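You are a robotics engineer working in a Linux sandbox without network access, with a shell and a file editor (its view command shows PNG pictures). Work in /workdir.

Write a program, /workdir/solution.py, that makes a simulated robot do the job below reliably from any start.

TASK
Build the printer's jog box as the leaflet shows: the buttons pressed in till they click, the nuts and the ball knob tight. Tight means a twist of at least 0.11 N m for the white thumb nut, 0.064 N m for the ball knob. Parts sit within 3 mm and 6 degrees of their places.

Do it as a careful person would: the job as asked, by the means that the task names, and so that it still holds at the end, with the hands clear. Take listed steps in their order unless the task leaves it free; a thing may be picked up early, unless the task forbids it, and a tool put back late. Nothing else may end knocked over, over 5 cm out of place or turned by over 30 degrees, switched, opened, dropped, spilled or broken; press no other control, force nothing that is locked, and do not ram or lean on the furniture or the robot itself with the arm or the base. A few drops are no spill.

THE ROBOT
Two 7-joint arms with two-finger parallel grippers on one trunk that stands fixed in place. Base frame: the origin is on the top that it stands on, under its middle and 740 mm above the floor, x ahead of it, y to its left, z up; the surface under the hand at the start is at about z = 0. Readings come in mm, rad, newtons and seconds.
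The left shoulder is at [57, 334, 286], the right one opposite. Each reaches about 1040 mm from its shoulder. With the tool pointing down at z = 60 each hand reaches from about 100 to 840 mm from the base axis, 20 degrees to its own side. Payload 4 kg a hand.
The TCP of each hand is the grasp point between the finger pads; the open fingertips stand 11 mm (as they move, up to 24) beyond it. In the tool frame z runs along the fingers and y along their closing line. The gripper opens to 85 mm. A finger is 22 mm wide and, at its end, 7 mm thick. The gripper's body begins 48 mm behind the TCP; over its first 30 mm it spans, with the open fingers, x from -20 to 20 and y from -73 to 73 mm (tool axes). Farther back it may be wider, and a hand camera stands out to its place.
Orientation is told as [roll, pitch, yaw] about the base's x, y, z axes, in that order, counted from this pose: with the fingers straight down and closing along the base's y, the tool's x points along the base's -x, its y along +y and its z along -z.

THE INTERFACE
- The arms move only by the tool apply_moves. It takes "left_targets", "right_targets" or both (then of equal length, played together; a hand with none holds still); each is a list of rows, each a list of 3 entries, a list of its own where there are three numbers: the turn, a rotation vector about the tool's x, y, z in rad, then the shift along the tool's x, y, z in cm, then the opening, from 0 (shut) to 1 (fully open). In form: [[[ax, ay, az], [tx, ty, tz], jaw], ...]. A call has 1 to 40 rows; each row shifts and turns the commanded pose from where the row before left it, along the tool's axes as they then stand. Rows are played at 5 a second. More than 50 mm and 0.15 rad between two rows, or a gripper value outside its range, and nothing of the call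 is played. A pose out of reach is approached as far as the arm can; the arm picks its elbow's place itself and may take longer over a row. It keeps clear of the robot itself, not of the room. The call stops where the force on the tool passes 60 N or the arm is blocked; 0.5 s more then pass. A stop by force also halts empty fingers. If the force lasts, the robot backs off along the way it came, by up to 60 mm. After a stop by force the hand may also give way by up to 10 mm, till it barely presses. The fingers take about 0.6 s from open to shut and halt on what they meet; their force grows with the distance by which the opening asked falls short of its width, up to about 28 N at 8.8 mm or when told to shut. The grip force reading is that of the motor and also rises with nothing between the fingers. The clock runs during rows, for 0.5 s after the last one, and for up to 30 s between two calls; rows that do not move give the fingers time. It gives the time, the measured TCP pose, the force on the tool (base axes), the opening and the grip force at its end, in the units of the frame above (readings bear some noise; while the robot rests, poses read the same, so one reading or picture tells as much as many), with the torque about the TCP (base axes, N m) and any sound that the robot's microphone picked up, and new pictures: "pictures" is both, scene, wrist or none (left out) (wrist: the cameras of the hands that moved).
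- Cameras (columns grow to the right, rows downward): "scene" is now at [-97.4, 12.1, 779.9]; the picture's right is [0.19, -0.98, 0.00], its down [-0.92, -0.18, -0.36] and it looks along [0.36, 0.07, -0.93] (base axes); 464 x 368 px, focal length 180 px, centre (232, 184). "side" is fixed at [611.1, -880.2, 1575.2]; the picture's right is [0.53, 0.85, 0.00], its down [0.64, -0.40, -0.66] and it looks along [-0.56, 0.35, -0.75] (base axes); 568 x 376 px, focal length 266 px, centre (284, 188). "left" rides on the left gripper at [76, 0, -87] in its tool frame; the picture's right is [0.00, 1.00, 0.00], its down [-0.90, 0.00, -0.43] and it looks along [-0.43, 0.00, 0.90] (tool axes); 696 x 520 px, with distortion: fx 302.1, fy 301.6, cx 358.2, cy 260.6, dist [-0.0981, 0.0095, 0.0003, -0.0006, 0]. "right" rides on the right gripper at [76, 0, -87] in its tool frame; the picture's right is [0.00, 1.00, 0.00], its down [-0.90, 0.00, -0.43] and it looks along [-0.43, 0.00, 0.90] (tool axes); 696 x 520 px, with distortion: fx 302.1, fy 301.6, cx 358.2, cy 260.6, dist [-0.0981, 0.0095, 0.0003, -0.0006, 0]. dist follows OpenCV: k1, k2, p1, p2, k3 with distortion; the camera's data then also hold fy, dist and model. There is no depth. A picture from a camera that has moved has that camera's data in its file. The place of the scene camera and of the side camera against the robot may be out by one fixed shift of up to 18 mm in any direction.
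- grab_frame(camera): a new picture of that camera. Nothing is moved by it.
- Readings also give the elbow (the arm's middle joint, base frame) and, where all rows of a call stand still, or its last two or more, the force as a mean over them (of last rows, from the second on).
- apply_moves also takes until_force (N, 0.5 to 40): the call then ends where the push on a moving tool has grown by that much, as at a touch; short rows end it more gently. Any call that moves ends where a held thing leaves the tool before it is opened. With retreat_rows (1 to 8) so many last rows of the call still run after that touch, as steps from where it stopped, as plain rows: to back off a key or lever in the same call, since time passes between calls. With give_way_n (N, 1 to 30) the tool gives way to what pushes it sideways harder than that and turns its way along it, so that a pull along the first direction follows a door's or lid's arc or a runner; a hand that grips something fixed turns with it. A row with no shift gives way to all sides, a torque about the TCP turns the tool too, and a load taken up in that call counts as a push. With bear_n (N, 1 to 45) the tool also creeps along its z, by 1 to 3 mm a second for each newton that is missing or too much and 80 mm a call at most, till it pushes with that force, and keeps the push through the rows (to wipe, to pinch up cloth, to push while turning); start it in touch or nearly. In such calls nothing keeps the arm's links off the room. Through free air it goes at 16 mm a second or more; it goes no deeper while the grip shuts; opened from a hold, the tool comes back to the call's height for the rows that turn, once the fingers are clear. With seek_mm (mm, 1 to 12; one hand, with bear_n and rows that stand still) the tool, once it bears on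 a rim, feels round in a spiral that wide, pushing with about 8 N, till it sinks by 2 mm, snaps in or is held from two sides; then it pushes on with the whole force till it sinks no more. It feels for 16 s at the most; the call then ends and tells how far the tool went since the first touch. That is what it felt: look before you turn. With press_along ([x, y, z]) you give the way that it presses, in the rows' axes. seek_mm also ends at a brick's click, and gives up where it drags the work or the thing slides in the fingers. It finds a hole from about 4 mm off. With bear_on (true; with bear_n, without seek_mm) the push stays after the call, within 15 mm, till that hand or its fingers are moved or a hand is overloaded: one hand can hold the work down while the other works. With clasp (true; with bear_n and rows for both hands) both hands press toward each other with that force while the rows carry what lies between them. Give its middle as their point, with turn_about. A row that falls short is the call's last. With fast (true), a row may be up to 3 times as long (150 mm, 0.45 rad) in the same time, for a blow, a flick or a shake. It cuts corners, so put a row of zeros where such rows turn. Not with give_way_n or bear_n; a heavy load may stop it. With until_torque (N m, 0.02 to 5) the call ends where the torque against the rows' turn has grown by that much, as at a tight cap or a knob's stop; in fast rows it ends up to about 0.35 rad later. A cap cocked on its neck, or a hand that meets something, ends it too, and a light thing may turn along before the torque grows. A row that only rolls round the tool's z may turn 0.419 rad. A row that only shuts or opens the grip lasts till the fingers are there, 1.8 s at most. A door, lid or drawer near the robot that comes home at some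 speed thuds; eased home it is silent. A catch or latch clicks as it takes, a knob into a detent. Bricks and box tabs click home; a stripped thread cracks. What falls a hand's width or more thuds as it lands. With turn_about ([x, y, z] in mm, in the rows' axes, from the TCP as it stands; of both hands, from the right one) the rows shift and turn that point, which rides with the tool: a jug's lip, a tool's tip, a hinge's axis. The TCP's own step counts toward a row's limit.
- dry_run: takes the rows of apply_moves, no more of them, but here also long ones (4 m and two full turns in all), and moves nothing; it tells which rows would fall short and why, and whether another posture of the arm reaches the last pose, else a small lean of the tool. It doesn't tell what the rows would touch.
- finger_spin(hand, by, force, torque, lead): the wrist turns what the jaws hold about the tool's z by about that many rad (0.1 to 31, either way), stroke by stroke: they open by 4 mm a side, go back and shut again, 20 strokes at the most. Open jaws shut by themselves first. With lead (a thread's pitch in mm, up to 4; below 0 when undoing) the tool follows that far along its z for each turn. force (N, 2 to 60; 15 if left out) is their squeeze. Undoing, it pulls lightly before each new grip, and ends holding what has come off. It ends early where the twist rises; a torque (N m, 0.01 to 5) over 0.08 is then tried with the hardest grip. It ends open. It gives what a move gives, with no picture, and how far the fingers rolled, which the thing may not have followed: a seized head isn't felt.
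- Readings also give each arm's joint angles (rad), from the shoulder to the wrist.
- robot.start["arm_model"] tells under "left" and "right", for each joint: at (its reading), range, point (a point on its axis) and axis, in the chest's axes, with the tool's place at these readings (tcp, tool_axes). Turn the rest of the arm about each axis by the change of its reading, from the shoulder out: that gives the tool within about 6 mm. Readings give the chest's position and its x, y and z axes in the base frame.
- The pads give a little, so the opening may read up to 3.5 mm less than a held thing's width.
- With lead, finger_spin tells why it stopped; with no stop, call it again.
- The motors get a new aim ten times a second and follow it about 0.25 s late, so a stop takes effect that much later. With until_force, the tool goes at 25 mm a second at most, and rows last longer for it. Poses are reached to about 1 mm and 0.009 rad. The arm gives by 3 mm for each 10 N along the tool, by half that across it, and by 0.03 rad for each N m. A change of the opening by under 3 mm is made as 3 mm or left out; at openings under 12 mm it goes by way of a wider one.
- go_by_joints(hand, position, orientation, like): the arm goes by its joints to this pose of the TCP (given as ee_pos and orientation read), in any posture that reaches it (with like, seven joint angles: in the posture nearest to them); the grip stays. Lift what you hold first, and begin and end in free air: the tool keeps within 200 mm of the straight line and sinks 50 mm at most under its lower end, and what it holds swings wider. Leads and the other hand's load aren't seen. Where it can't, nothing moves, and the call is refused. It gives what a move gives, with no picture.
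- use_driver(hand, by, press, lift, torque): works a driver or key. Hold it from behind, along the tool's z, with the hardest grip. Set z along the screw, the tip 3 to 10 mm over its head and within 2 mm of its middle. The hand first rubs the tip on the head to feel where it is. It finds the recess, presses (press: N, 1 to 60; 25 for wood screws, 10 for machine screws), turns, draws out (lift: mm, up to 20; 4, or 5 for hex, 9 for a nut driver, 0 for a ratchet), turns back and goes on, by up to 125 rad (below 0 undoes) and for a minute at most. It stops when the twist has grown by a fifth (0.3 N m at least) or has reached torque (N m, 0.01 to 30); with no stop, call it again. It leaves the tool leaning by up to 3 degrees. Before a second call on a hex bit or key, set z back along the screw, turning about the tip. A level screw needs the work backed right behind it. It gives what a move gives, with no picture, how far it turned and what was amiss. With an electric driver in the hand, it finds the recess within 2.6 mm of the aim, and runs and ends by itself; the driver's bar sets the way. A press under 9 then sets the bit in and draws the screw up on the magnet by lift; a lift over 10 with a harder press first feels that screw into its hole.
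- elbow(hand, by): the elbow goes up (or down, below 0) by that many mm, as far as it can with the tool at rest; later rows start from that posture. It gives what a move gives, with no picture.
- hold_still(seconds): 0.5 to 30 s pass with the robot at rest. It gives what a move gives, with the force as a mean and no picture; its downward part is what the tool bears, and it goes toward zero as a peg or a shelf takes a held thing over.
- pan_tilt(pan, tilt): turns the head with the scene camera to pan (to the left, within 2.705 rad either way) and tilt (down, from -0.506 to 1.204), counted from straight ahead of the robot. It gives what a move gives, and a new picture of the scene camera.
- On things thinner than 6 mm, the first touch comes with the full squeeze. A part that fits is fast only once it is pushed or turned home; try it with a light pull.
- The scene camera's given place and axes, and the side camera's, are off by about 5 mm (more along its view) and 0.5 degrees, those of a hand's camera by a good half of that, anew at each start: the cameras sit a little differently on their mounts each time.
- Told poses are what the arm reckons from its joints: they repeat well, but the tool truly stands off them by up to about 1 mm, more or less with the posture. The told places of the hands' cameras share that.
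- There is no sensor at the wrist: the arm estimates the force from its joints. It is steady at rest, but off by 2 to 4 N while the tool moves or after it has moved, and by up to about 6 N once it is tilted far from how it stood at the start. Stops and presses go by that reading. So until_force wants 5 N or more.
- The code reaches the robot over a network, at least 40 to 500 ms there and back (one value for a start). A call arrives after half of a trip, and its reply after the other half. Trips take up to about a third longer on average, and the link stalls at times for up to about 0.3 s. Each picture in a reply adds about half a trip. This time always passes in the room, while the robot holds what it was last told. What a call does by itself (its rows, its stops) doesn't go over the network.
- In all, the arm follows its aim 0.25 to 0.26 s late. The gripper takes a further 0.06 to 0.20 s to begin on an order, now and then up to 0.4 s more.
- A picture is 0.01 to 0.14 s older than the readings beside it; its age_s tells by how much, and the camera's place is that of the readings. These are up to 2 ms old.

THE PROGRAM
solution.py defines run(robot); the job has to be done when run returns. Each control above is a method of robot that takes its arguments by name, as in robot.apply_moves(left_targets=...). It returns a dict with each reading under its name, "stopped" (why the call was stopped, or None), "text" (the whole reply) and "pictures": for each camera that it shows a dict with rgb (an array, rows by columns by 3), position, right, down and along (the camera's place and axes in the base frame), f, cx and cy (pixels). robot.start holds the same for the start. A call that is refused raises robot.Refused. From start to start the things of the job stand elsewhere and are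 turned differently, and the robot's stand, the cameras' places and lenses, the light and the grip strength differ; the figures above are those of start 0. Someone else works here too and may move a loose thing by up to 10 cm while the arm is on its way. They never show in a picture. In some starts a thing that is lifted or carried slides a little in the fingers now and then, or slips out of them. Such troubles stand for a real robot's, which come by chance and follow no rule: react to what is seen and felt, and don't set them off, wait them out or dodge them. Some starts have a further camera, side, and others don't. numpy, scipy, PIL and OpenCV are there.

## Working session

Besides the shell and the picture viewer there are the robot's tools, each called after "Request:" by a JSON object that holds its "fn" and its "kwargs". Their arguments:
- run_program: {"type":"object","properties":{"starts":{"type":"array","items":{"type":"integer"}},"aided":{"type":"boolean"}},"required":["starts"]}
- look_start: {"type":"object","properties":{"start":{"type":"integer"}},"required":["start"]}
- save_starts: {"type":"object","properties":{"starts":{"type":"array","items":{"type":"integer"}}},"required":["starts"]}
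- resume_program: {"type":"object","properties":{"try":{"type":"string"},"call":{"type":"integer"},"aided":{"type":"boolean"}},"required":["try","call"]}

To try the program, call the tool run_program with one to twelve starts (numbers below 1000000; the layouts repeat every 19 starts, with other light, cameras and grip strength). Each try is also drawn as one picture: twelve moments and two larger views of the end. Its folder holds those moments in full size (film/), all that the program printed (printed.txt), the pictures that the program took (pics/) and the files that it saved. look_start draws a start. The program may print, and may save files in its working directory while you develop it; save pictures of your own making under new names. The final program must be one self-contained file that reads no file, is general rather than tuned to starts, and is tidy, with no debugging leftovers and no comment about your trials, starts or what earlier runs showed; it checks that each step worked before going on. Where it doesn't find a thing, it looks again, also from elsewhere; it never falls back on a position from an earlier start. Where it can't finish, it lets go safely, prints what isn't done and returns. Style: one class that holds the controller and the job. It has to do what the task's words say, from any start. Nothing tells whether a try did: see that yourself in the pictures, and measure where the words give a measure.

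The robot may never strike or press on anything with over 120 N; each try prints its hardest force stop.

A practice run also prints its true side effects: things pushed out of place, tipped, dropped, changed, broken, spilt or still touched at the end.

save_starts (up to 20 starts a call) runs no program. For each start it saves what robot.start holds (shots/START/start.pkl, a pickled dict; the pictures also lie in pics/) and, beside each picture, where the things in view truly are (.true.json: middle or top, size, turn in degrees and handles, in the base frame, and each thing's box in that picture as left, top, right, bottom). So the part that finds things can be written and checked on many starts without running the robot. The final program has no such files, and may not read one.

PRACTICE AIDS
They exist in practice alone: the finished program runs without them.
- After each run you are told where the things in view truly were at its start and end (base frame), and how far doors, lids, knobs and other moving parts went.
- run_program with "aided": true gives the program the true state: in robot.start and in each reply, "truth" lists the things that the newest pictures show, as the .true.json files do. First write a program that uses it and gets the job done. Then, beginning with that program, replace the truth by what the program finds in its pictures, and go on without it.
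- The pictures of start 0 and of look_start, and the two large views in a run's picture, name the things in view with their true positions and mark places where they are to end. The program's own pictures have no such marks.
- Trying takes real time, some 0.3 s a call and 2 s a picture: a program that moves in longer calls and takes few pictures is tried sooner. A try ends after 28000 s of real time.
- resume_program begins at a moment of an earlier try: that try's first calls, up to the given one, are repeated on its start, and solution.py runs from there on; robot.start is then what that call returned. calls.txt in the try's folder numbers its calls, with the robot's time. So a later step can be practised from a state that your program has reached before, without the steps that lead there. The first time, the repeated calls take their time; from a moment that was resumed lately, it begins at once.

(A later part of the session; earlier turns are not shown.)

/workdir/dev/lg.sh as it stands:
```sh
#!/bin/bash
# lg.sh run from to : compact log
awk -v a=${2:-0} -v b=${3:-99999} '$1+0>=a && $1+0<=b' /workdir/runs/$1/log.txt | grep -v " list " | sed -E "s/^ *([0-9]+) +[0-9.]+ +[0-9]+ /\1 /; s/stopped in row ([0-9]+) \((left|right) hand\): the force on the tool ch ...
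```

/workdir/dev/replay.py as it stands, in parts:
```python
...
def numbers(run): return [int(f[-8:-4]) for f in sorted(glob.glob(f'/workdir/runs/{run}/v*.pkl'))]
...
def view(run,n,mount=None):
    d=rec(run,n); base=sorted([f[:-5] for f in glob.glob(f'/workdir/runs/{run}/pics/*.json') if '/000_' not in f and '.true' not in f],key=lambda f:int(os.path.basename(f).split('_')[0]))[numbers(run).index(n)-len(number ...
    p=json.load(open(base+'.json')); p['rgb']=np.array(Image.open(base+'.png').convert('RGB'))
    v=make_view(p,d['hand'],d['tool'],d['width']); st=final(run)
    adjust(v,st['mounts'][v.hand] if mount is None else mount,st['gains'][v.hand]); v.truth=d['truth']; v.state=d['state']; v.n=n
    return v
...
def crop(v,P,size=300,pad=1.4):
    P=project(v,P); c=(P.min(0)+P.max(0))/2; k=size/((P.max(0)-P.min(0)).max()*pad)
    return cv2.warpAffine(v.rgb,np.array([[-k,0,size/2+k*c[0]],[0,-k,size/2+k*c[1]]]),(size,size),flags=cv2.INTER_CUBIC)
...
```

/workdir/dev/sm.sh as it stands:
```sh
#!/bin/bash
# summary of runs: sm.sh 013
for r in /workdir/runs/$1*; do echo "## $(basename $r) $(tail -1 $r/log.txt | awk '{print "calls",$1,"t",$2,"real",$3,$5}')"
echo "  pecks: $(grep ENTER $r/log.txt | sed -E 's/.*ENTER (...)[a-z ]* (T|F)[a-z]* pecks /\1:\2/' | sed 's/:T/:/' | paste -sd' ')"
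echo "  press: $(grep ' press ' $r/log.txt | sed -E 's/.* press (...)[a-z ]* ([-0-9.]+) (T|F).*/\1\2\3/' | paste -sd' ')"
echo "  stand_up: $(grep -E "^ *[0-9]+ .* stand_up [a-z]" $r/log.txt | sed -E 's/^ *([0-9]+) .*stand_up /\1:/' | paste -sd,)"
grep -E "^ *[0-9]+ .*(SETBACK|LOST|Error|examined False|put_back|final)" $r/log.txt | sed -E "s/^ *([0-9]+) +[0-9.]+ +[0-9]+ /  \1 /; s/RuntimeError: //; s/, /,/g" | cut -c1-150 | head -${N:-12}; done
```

```bash
cd /workdir; dev/sm.sh 017
```

```text
## 017_start39 calls 1079 t 1985.1 real 2934 END
  pecks: rad:1 bat:1 joy:3 pan:1 nut:2 nut:2 whi:1
  press: rad0.1F bat-0.1F joy-0.7F nut-0.1F nut-0.2F
  stand_up: 61:radio,115:battery,177:battery,377:nut
  146 l SETBACK the part slipped out of the fingers
  169 l SETBACK the part slipped out of the fingers
  479 r SETBACK the arm fell short
  496 r examined False white button [306.4,109.3,55.0] tilt 0 yaw 27.9 low 40.7 | TRUE d[0.4,0.3,-0.0] tilt 0 yaw -66.0 z[41.0,70.0] like 0.00
  569 r examined False white button [309.9,104.8,76.0] tilt 21 yaw -58.6 low 58.5 | TRUE d[3.9,-4.2,21.0] tilt 0 yaw -66.0 z[41.0,70.0] 
  595 l SETBACK the part is nowhere to be seen
  680 r SETBACK the part is nowhere to be seen
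  797 r SETBACK the part is nowhere to be seen
  882 l SETBACK the part is nowhere to be seen
  993 l SETBACK the part is nowhere to be seen
  1078 r SETBACK the part is nowhere to be seen
## 017_start42 calls 652 t 1331.1 real 1907 END
  pecks: 
  press: 
  stand_up: 60:radio,80:radio,145:radio,395:radio
  64 l SETBACK the part is no longer there
  80 l SETBACK there is no way to take hold of the part
  96 l examined False radio [102.3,329.5,7.7] tilt 0 yaw 119.1 low 0.4 | TRUE d[0.3,-0.5,0.7] tilt 0 yaw -61.0 z[0.0,14.0] like 0.22
  145 l SETBACK there is no way to take hold of the part
  193 r examined False radio [101.6,316.6,16.8] tilt 27 yaw 32.2 low -2.0 | TRUE d[-0.4,-13.4,9.8] tilt 0 yaw -61.0 z[0.0,14.0] 
  307 r SETBACK the part is nowhere to be seen
  395 l SETBACK there is no way to take hold of the part
  536 r SETBACK the part is nowhere to be seen
  651 r SETBACK the part is nowhere to be seen
## 017_start44 calls 805 t 1825.3 real 2985 END
  pecks: rad:1 bat:1 joy:1 pan:1 nut:1 nut:1 whi:1 gre:1 yel:1 bla:1 bla:1 sto:1 col:1 bal:1
  press: rad0.3F bat-0.5F joy-0.5F nut-0.5F nut-0.5F whi-0.1T gre0.3T yel-0.4T bla-0.3T bla0.1T sto0.1T col0.1F bal-0.8F
  stand_up: 339:green button,362:green button,567:collar
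  668 r put_back [341.0,1.2] [343.4,1.7]
  684 r final case [341.0,1.2,36.5] tilt 0 yaw 0.0 low 8.0 | TRUE d[-1.0,-0.8,0.5] tilt 0 yaw 0.0 z[8.0,65.0]
## 017_start47 calls 997 t 1892.4 real 2770 END
  pecks: rad:1 bat:1 joy:1 pan:1 nut:1 nut:1 whi:1 gre:1 yel:1
  press: rad-0.3F bat-0.9F joy-0.9F nut-0.7F nut-0.8F whi-0.3T gre-0.4T
  stand_up: 60:radio
  423 l SETBACK the part is no longer there
  467 l SETBACK the arm fell short
  484 l examined False yellow button [305.7,-83.5,55.0] tilt 0 yaw -104.7 low 40.7 | TRUE d[-0.3,-0.5,-0.1] tilt 0 yaw 55.0 z[41.0,70.0] like 0.00
  525 r examined False yellow button [251.6,-610.6,17.8] tilt 25 yaw 146.7 low -0.0 | TRUE d[-54.4,-527.6,-37.2] tilt 0 yaw 55.0 z[41.0,70.0] 
  598 r examined False yellow button [304.7,-83.9,74.8] tilt 8 yaw 115.9 low 59.0 | TRUE d[-1.3,-0.9,19.8] tilt 0 yaw 55.0 z[41.0,70.0] 
  598 r SETBACK the part is nowhere to be seen
  715 r SETBACK the part is nowhere to be seen
  800 l SETBACK the part is nowhere to be seen
  911 l SETBACK the part is nowhere to be seen
  996 r SETBACK the part is nowhere to be seen
## 017_start49 calls 1182 t 2528.4 real 3434 END
  pecks: rad:4 bat:1 joy:3 pan:1 nut:1 nut:2 whi:1 gre:1 yel:1 bla:1 bla:1
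  press: rad-0.4F bat-0.9F joy-1.4F nut-0.4F nut-0.4F whi-0.6T gre-0.3T yel-0.5T bla-0.8T
  stand_up: 60:radio,419:white button,509:yellow button,769:black button,785:black button,1051:black button,1165:black button,1181:black button
  376 r examined False white button [184.3,-306.7,18.0] tilt 104 yaw 35.2 low 2.2 | TRUE d[1.3,0.3,4.0] tilt 0 yaw 154.0 z[0.0,29.0] 
  629 l SETBACK the arm fell short
  646 l examined False black button [347.7,-82.5,55.0] tilt 0 yaw 89.4 low 40.7 | TRUE d[-0.3,-0.5,-0.0] tilt 0 yaw 181.0 z[41.0,70.0] like 0.00
  769 l SETBACK there is no way to take hold of the part
  785 l SETBACK there is no way to take hold of the part
  866 l examined False black button [-0.7,-36.3,16.7] tilt 23 yaw -12.5 low -1.0 | TRUE d[-349.7,4.7,-38.3] tilt 0 yaw 78.0 z[41.0,70.0] 
  963 r SETBACK the part is nowhere to be seen
  1051 l SETBACK there is no way to take hold of the part
  1165 l SETBACK there is no way to take hold of the part
  1181 l SETBACK there is no way to take hold of the part
## 017_start51 calls 1212 t 2219.4 real 3144 END
  pecks: rad:1 bat:1 joy:3 pan:1 nut:1 nut:1 whi:1 gre:1 yel:3 bla:1 bla:1 sto:3
  press: rad0.1F bat-0.5F joy-0.8F nut-0.2F nut-0.4F whi-0.0T gre-0.3T yel-0.1T bla-0.4T bla-0.2T
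  stand_up: 60:radio,110:battery,538:stop button
  597 r SETBACK the arm fell short
  614 r examined False stop button [359.3,105.1,61.0] tilt 0 yaw 178.1 low 40.7 | TRUE d[-0.7,0.1,-0.0] tilt 0 yaw 169.0 z[41.0,82.0] like 0.00
  655 l examined False stop button [360.6,107.2,79.3] tilt 1 yaw 162.1 low 58.8 | TRUE d[0.6,2.2,18.3] tilt 0 yaw 169.0 z[41.0,82.0] 
  702 r examined False stop button [361.6,102.9,79.5] tilt 6 yaw 34.1 low 58.2 | TRUE d[1.6,-2.1,18.5] tilt 0 yaw 169.0 z[41.0,82.0] 
  728 l SETBACK the part is nowhere to be seen
  813 r SETBACK the part is nowhere to be seen
  930 r SETBACK the part is nowhere to be seen
  1015 l SETBACK the part is nowhere to be seen
  1126 l SETBACK the part is nowhere to be seen
  1211 r SETBACK the part is nowhere to be seen
## 017_start54 calls 500 t 1168.7 real 1900 END
  pecks: rad:1 bat:1 joy:1 pan:1 nut:1 nut:2 whi:1
  press: rad-0.3F bat-0.7F joy-0.7F nut-0.7F nut-0.8F whi-0.5T
  stand_up: 60:radio,109:battery,165:joystick,395:green button,402:green button,409:green button,450:green button,457:green button,492:green button,499:green button
  395 r SETBACK there is no way to take hold of the part
  402 r SETBACK there is no way to take hold of the part
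  409 r SETBACK there is no way to take hold of the part
  450 r SETBACK there is no way to take hold of the part
  457 r SETBACK there is no way to take hold of the part
  492 r SETBACK there is no way to take hold of the part
  499 r SETBACK there is no way to take hold of the part
## 017_start56 calls 855 t 1666.2 real 2454 END
  pecks: 
  press: 
  stand_up: 60:radio
  94 l SETBACK the part slipped out of the fingers
  111 l examined False radio [254.7,-14.5,111.3] tilt 0 yaw 179.8 low 104.0 | TRUE d[-0.3,-6.5,85.3] tilt 74 yaw -38.0 z[12.0,41.0] like 0.00
  197 l examined False radio [265.8,0.3,27.4] tilt 22 yaw -145.8 low 10.6 | TRUE d[10.8,8.3,1.4] tilt 74 yaw -38.0 z[12.0,41.0] 
  235 r SETBACK the part is nowhere to be seen
  347 r SETBACK the part is nowhere to be seen
  490 r SETBACK the part is nowhere to be seen
  602 r SETBACK the part is nowhere to be seen
  742 r SETBACK the part is nowhere to be seen
  854 r SETBACK the part is nowhere to be seen
```

```bash
cd /workdir
W=170 dev/lg.sh 017_start47 462 467; W=170 dev/lg.sh 017_start56 84 96;  W=170 dev/lg.sh 017_start39 132 178 | grep -v settle; grep PROBE runs/017_start44/log.txt | cut -c1-520; cd dev; rm -f /tmp/a.png; cat > k7.py <<'E'
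from replay import *
def show(run,ns,place,r=60,size=330):
    out=[]
    for n in [n for n in numbers(run) if ns[0]<=n<=ns[1]][-2:]:
        v=view(run,n); out.append(crop(v,np.array(place)+r*np.array([X,-X,Y,-Y]),size,1))
    return np.vstack(out)
if __name__=='__main__':
    Image.fromarray(np.hstack([show('017_start42',(60,80),(102,330,7)),show('017_start54',(380,395),(215,-340,13)),show('017_start56',(180,197),(255,-8,26)),show('017_start49',(360,376),(183,-307,14))])).save('/tmp/a.png')
E
python k7.py
```

```text
466 l mv 15 uf30 [305.6,-84.3,93.2] [-0.005,0.0,1.576] F [-3.2,6.4,26.7] w 0.0  heard: snap
467 l SETBACK RuntimeError: the arm fell short
89 l settle 5 [[0.02,0.68,0.06]]
90 l mv 3 uf8 [288.1,-128.0,37.2] [0.005,0.0,2.62] F [-1.0,1.0,1.5] w 40.5 
92 l grasped radio [288.4,-127.4,16.0] tilt 0 yaw 150.1 | TRUE d[-0.6,-0.4,-14.0] tilt 0 yaw -30.0 z[23.0,37.0] w 26.1
94 l mv 13 {} [254.6,-14.5,132.2] [0.0,0.002,3.138] F [-0.4,1.1,1.0] w 0.0 stopped in row 13 (left hand): the held thing left the tool; the commanded 
94 l SETBACK RuntimeError: the part slipped out of the fingers
134 l examined True battery [405.4,-76.2,16.7] tilt 0 yaw 29.7 | TRUE d[0.4,-1.2,-0.3] tilt 0 yaw 30.0 z[8.0,25.0] like 0.45
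137 l grasp lean 0 rel 0 open 48
144 l mv 3 uf8 [405.1,-77.4,36.8] [-0.002,0.005,-2.629] F [1.1,-0.2,-0.5] w 48.5 
146 l mv 4 {} [405.2,-77.0,51.7] [-0.002,0.005,-2.627] F [1.8,0.1,0.1] w 7.7 stopped in row 4 (left hand): the held thing left the tool; the commanded p
146 l grasped battery [405.3,-76.9,31.5] tilt 0 yaw 29.5 | TRUE d[-0.7,0.1,14.5] tilt 0 yaw 30.0 z[8.0,25.0] w 7.7
146 l SETBACK RuntimeError: the part slipped out of the fingers
154 l examined True battery [406.2,-77.8,16.3] tilt 0 yaw -149.2 | TRUE d[0.2,-0.8,-0.7] tilt 0 yaw 30.0 z[8.0,25.0] like 0.45
157 l grasp lean 0 rel 0 open 48
161 l mv 3 uf8 [406.3,-79.5,37.0] [0.0,0.002,-2.623] F [-0.9,0.8,-0.3] w 48.5 
163 l grasped battery [405.6,-78.6,16.3] tilt 0 yaw -150.1 | TRUE d[-1.4,-0.6,-3.7] tilt 9 yaw 30.0 z[8.0,32.0] w 34.1
166 l held battery [307.7,91.9,112.1] tilt 0 yaw 179.9 | TRUE d[1.7,-0.1,11.1] tilt 9 yaw 0.0 z[89.0,114.0] slid [2.89,-0.15,0.01] [0.0,-0.0,2.0] like 0.05
166 l case [339.96,99.02,8.15] moved [0.58,0.12]  0.2 | TRUE d[-0.0,-1.0,0.5] tilt 0 yaw 0.0 z[8.0,65.0] sup 0.51
168 l mv 7 uf10 [337.7,90.4,63.9] [-0.003,0.0,-3.14] F [0.3,1.0,-0.4] w 34.1 
169 l mv 5 {} [336.7,91.4,56.6] [0.006,-0.003,-3.14] F [0.3,-0.7,1.4] w 0.0 stopped in row 5 (left hand): the held thing left the tool; the commanded p
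169 l SETBACK RuntimeError: the part slipped out of the fingers
177 l examined True battery [339.7,84.1,25.8] tilt 22 yaw 179.5 | TRUE d[-0.3,0.1,-0.2] tilt 19 yaw 0.0 z[12.0,39.0] like 0.27
177 l stand_up battery
 722 1703.9 2730 r PROBE nut -1 -2:-20 -19:-130 -37:-30 -58:10 -79:-70 -99:-40 -119:20 -140:60 -161:-20 -182:-40 -200:10 -219:-50 -242:-190 -259:-170 -285:-80 -340:30 -406:-50 -458:0 -521:100 -585:-10 -642:10 -702:20 -766:140 -825:70 -891:-50 -946:-40 -1002:20 -1066:10 -1121:0 -1186:10 [('button pa', -90.0), ('white thu', -140.0)] [('button pa', -90.0), ('white thu', -81.0), ('white thu', -109.0)]
 764 1764.0 2865 r PROBE nut 1 0:-230 15:-150 30:-50 52:-100 74:-150 89:-150 114:-90 129:30 154:40 168:40 192:20 213:-10 229:-30 253:30 269:60 335:-20 394:40 454:70 513:80 572:150 632:190 689:140 751:120 808:200 874:300 932:120 998:20 1052:100 1113:60 1171:250 [('button pa', -90.0), ('white thu', -81.0), ('white thu', -109.0)] [('button pa', -91.0), ('white thu', -82.0), ('white thu', -128.0)]
 803 1819.0 2980 r PROBE ball -1 0:-90 -15:-80 -33:-160 -55:-230 -74:-220 -95:-160 -113:-140 -137:-270 -156:-220 -175:-240 -194:-280 -218:-300 -236:-240 -256:-200 -277:-220 -337:-160 -398:-110 -460:-230 -519:-220 -576:-150 -639:-130 -695:-40 -758:-10 -818:40 -879:-20 -937:40 -1001:30 -1056:60 -1115:70 -1178:-110 [('button pa', -91.0), ('ball knob', 165.0)] [('button pa', -91.0), ('ball knob', -127.0)]
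```

View /tmp/a.png

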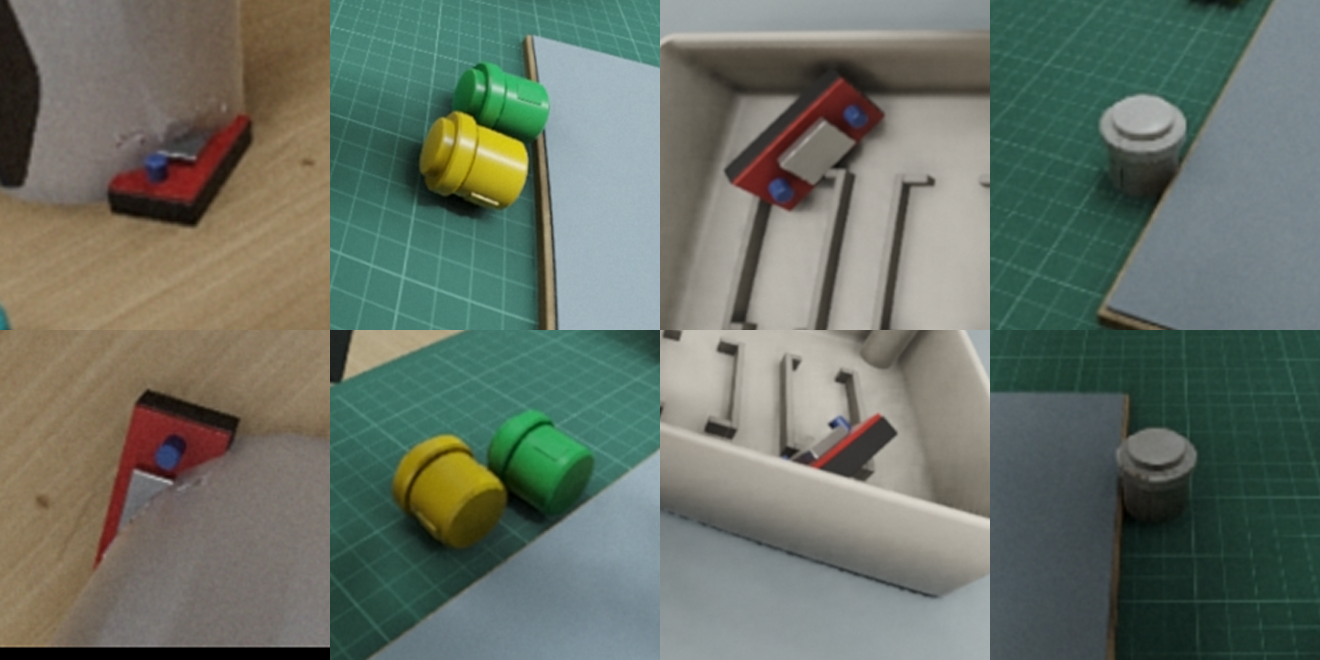

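```bash
cd /workdir; sed -n 1,85p src/d_finding.py; sed -n 1,85p src/c_fitting.py; python -c "import mujoco" 2>&1 | tail -1
```

```text
# ---------------------------------------------------------------- finding shapes by their paints

def evidence(body, view):
    """For each paint of a body, how far each pixel speaks for it (1) or against it (-1)."""
    paints, index = np.unique(body.skin.paints, return_inverse=True)
    layers = []
    for paint in paints:
        worth = {name: -0.15 for name in view.shares}
        worth.update({name: 0.3 for name in paints if name in worth})
        worth.update({name: -0.3 if paint == 'metal' else -1 for name in GROUNDS})
        worth.update({name: 1 for name in LOOKS_LIKE.get(paint, [paint])})
        layers.append(sum(view.shares[name] * np.float32(value / 255) for name, value in worth.items()))
    glint = view.shares['white'] * np.float32(('white' not in paints) / 255)
    return Record(view=view, layers=np.array(layers + [glint]) * view.clear, index=index)


def overlap(body, poses, proof):
    """For each pose: the area in pixels on which the picture agrees with the body, and the area in view."""
    skin, view = body.skin, proof.view
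    axes, origins = poses[:, :3, :3], poses[:, :3, 3]
    sight = view.pose[:3, 3] - origins - axes @ body.middle
    eyes = unit(np.einsum('hji,hj->hi', axes, sight))
    area = np.maximum(eyes @ skin.normals.T, 0) * skin.shown[(eyes @ SIGHTS.T).argmax(1)]
    area *= (view.focal[0] / norm(sight))[:, None] ** 2
    pixels = project(view, skin.spots @ axes.transpose(0, 2, 1) + origins[:, None])
    columns, rows = np.moveaxis(np.clip(pixels + 0.5, 0, np.array(view.clear.shape[::-1]) - 1).astype(int), -1, 0)
    mirrors = unit(unit(sight) + Z)
    shiny = np.einsum('hji,hj->hi', axes, mirrors) @ skin.normals.T > 0.9
    agreement = proof.layers[proof.index, rows, columns] + 0.8 * shiny * proof.layers[-1, rows, columns]
    return (area * agreement).sum(1), (area * view.clear[rows, columns]).sum(1)


def climb(body, poses, views, spread, rounds, batch, ground=None):
    """Moves poses at random, and on the ground if there is one, toward a better overlap; gives the best."""
    proofs, chance = [evidence(body, view) for view in views], np.random.default_rng(0)
    scales = [norm(view.pose[:3, 3] - carry(poses[0], body.middle)) / view.focal[0] for view in views]

    def merit(trials):
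        return sum(overlap(body, trials, proof)[0] * scale for proof, scale in zip(proofs, scales))

    poses = np.array(poses)
    merits = merit(poses)
    for number in range(rounds):
        best = np.argsort(-merits)[:max(6, batch >> (number + 1))]
        poses, merits, tries = poses[best], merits[best], batch // len(best)
        steps = chance.normal(size=(len(best) * tries, 6)) * spread * 0.72 ** number
        steps *= chance.random(steps.shape) < 0.7
        trials = nudge(np.repeat(poses, tries, axis=0), steps[:, :3], steps[:, 3:], body.middle)
        if ground is not None:
            trials = dropped(body, trials, ground)
        found = merit(trials).reshape(len(best), tries)
        better = found.max(1) > merits
        poses[better] = trials.reshape(len(best), tries, 4, 4)[np.arange(len(best)), found.argmax(1)][better]
        merits = np.maximum(merits, found.max(1))
    return poses[merits.argmax()]


def likeness(body, pose, views):
    """How well both the paints and the edges in the views bear a pose out, from 0 to 1."""
    agreed, shown = sum(np.concatenate(overlap(body, pose[None], evidence(body, view))) for view in views)
    return max(agreed, 0) / (shown + 100) * edge_support(body, pose, views)


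def blobs(views, paint, radius, heights):
    """Places on a map of heights where the views show a patch of a paint with about this radius, best first."""
    step = 3.0
    grid = np.stack(np.meshgrid(np.arange(15, 720, step), np.arange(-660, 660, step), [0], indexing='ij'), -1)[:, :, 0]
    grid[..., 2] = heights[cells(grid)]
    total, count = 0, 0.3
    for view in views:
        pixels = project(view, grid)
        seen = sample(view.clear, pixels)
        share = sample(view.shares[paint], pixels) * seen / 255
        inner, outer, inner_seen, outer_seen = (cv2.GaussianBlur(image, (0, 0), size * radius / step)
                                                for image in (share, seen) for size in (0.55, 1.7))
        weight = np.maximum(2 * inner_seen - 1, 0) * unit(view.pose[:3, 3] - grid)[..., 2] ** 2
        total = total + weight * (inner / (inner_seen + 1e-3) - 1.5 * outer / (outer_seen + 1e-3))
        count = count + weight
    response = (total / count).astype(np.float32)
    peaks = (response >= cv2.dilate(response, np.ones((9, 9)))) & (response > 0.04)
    return grid[peaks][np.argsort(-response[peaks])], -np.sort(-response[peaks])




# ---------------------------------------------------------------- pictures

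# Chroma (two numbers), its spread along and across that hue, log brightness and its spread.
PAINTS = {
    'board': (-0.023, -0.031, 0.006, 0.004, 0.0, 0.24), 'wood': (0.051, 0.105, 0.016, 0.007, -0.08, 0.25),
    'mat': (-0.142, -0.033, 0.018, 0.010, -0.37, 0.2), 'white': (0.001, 0.002, 0.010, 0.005, 0.08, 0.3),
    'black': (-0.003, -0.004, 0.025, 0.016, -0.85, 0.28), 'dark': (0.01, 0.01, 0.08, 0.06, -1.2, 0.22),
    'blue': (-0.082, -0.206, 0.06, 0.014, -0.15, 0.25),
    'teal': (-0.16, -0.09, 0.05, 0.016, -0.2, 0.35), 'green': (-0.2, 0.032, 0.07, 0.016, -0.4, 0.35),
    'yellow': (0.042, 0.25, 0.08, 0.013, -0.25, 0.35), 'orange': (0.2, 0.27, 0.07, 0.03, -0.33, 0.25),
    'red': (0.3, 0.16, 0.11, 0.022, -0.38, 0.3)}
GROUNDS = ('board', 'wood', 'mat', 'blue')
LOOKS_LIKE = {'metal': ('white', 'black'), 'brass': ('wood', 'yellow'), 'cyan': ('teal',), 'print': ('white', 'blue')}
TONES = np.array([[0.3, 0.5, 0.2], [1, -1, 0], [0.5, 0.5, -1]], np.float32)


def paint_odds(colours):
    """Likelihood of each paint for white-balanced colours."""
    red, green, blue = np.moveaxis(colours.astype(np.float32), -1, 0)
    total = red + green + blue + 60
    first, second, light = (red - green) / total, ((red + green) / 2 - blue) / total, np.log(total / 450)
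    grain, odds = (1.5 / total) ** 2, []
    for a, b, along, across, mean, spread in PAINTS.values():
        cos, sin = (float(value) for value in unit(np.array([a, b])))
        along, across = along ** 2 + grain, across ** 2 + grain
        miss = (((first - a) * cos + (second - b) * sin) ** 2 / along
                + ((second - b) * cos - (first - a) * sin) ** 2 / across)
        bright = np.exp(-0.5 * np.minimum(((light - mean) / spread) ** 2, 25))
        odds.append((1 + miss / 5) ** -3.5 * bright / (np.sqrt(along * across) * spread))
    return np.array(odds)


def white_balance(views):
    """Channel gains under which a camera's pictures show the known paints best."""
    colours = np.concatenate([cv2.blur(view.rgb, (3, 3))[::9, ::9][view.clear[::9, ::9] > 0] for view in views])
    colours = colours[::max(1, len(colours) // 2500)]
    gains = np.full(3, 150 / np.percentile(colours.mean(1), 75))
    for step in (0.02, 0.004):
        steps = np.exp(np.arange(-9, 10) * step)
        trials = [gains * [a, 1, b] / np.cbrt(a * b) for a in steps for b in steps]
        gains = max(trials, key=lambda trial: np.log(paint_odds(colours * trial).sum(0) + 30).sum())
    return gains.astype(np.float32)


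def make_view(picture, hand, tool, width):
    axes = np.c_[picture['right'], picture['down'], picture['along']]
    told = frame(picture['position'], Rotation.from_matrix(axes).as_matrix())
    rgb = np.asarray(picture['rgb'], np.uint8)
    view = Record(hand=hand, tool=tool, width=width, told=told, pose=told, blockers=[], shares=None,
                  focal=np.array([picture['f'], picture.get('fy', picture['f'])]),
                  centre=np.array([picture['cx'], picture['cy']]), dist=np.array(picture.get('dist', np.zeros(5))),
                  rgb=rgb, clear=np.zeros(rgb.shape[:2], np.float32))
    view.clear[4:-4, 4:-4] = 1
    hide(view, finger_solids(width), tool, 10)
    return view


def adjust(view, mount, gains):
    """Applies what is known of the camera's mount and colour cast."""
    view.pose = view.told @ offset(mount)
    colours = cv2.GaussianBlur(view.rgb * gains, (0, 0), 0.7)
    view.tones = colours @ TONES.T
    odds = paint_odds(colours)
    view.shares = dict(zip(PAINTS, (255 * odds / (odds.sum(0) + 1)).astype(np.uint8)))
    view.shares['black'] += view.shares.pop('dark')
    view.clear[4:-4, 4:-4] = 1
    hide(view, finger_solids(view.width), view.tool, 2)


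def changed(view, **fields):
    return Record(**{**vars(view), **fields})


def hide(view, solids, pose, margin):
    """Takes what these solids cover out of the part of the picture that is used."""
    for solid in solids:
        corners = carry(pose, solid.corners)
        corners = corners[(corners - view.pose[:3, 3]) @ view.pose[:3, 2] > 0]
        if len(corners) > 2:
            outline = cv2.convexHull(np.round(project(view, corners)).astype(np.int32))
            cv2.fillConvexPoly(view.clear, outline, 0)
            cv2.polylines(view.clear, [outline], True, 0, 2 * margin)
```

```bash
cd /workdir; wc -l src/*.py dev/*.py; ls runs | tail -20
```

```text
   199 src/a_geometry.py
   137 src/b_parts.py
   228 src/c_fitting.py
   144 src/d_finding.py
   225 src/e_planning.py
   699 src/f_job.py
    83 dev/base.py
    15 dev/build.py
    15 dev/c1.py
    34 dev/c2.py
    16 dev/c3.py
     8 dev/c4.py
    21 dev/d1.py
    33 dev/d2.py
    10 dev/d3.py
    14 dev/d4.py
    17 dev/e1.py
    44 dev/e2.py
    34 dev/e3.py
    36 dev/e4.py
    37 dev/e5.py
    17 dev/e6.py
     3 dev/ed.py
    23 dev/f1.py
    31 dev/g1.py
    30 dev/g2.py
    16 dev/g3.py
    33 dev/g4.py
     9 dev/g5.py
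    27 dev/g6.py
    10 dev/g7.py
    18 dev/g8.py
    30 dev/h1.py
    45 dev/h2.py
     7 dev/h3.py
    19 dev/h4.py
    14 dev/h5.py
    27 dev/h6.py
   124 dev/hook.py
    28 dev/k1.py
    15 dev/k2.py
     7 dev/k3.py
     8 dev/k4.py
    67 dev/k5.py
     7 dev/k6.py
     8 dev/k7.py
    18 dev/m1.py
     4 dev/m2.py
    27 dev/m3.py
    20 dev/m4.py
    16 dev/mont.py
    25 dev/replay.py
    16 dev/v0.py
    43 dev/vis.py
    27 dev/x1.py
  2868 total
013_start26
013_start31
013_start37
014_start0
014_start15
014_start2
015_start0
015_start2
016_start41
016_start45
016_start50
016_start52
017_start39
017_start42
017_start44
017_start47
017_start49
017_start51
017_start54
017_start56
```

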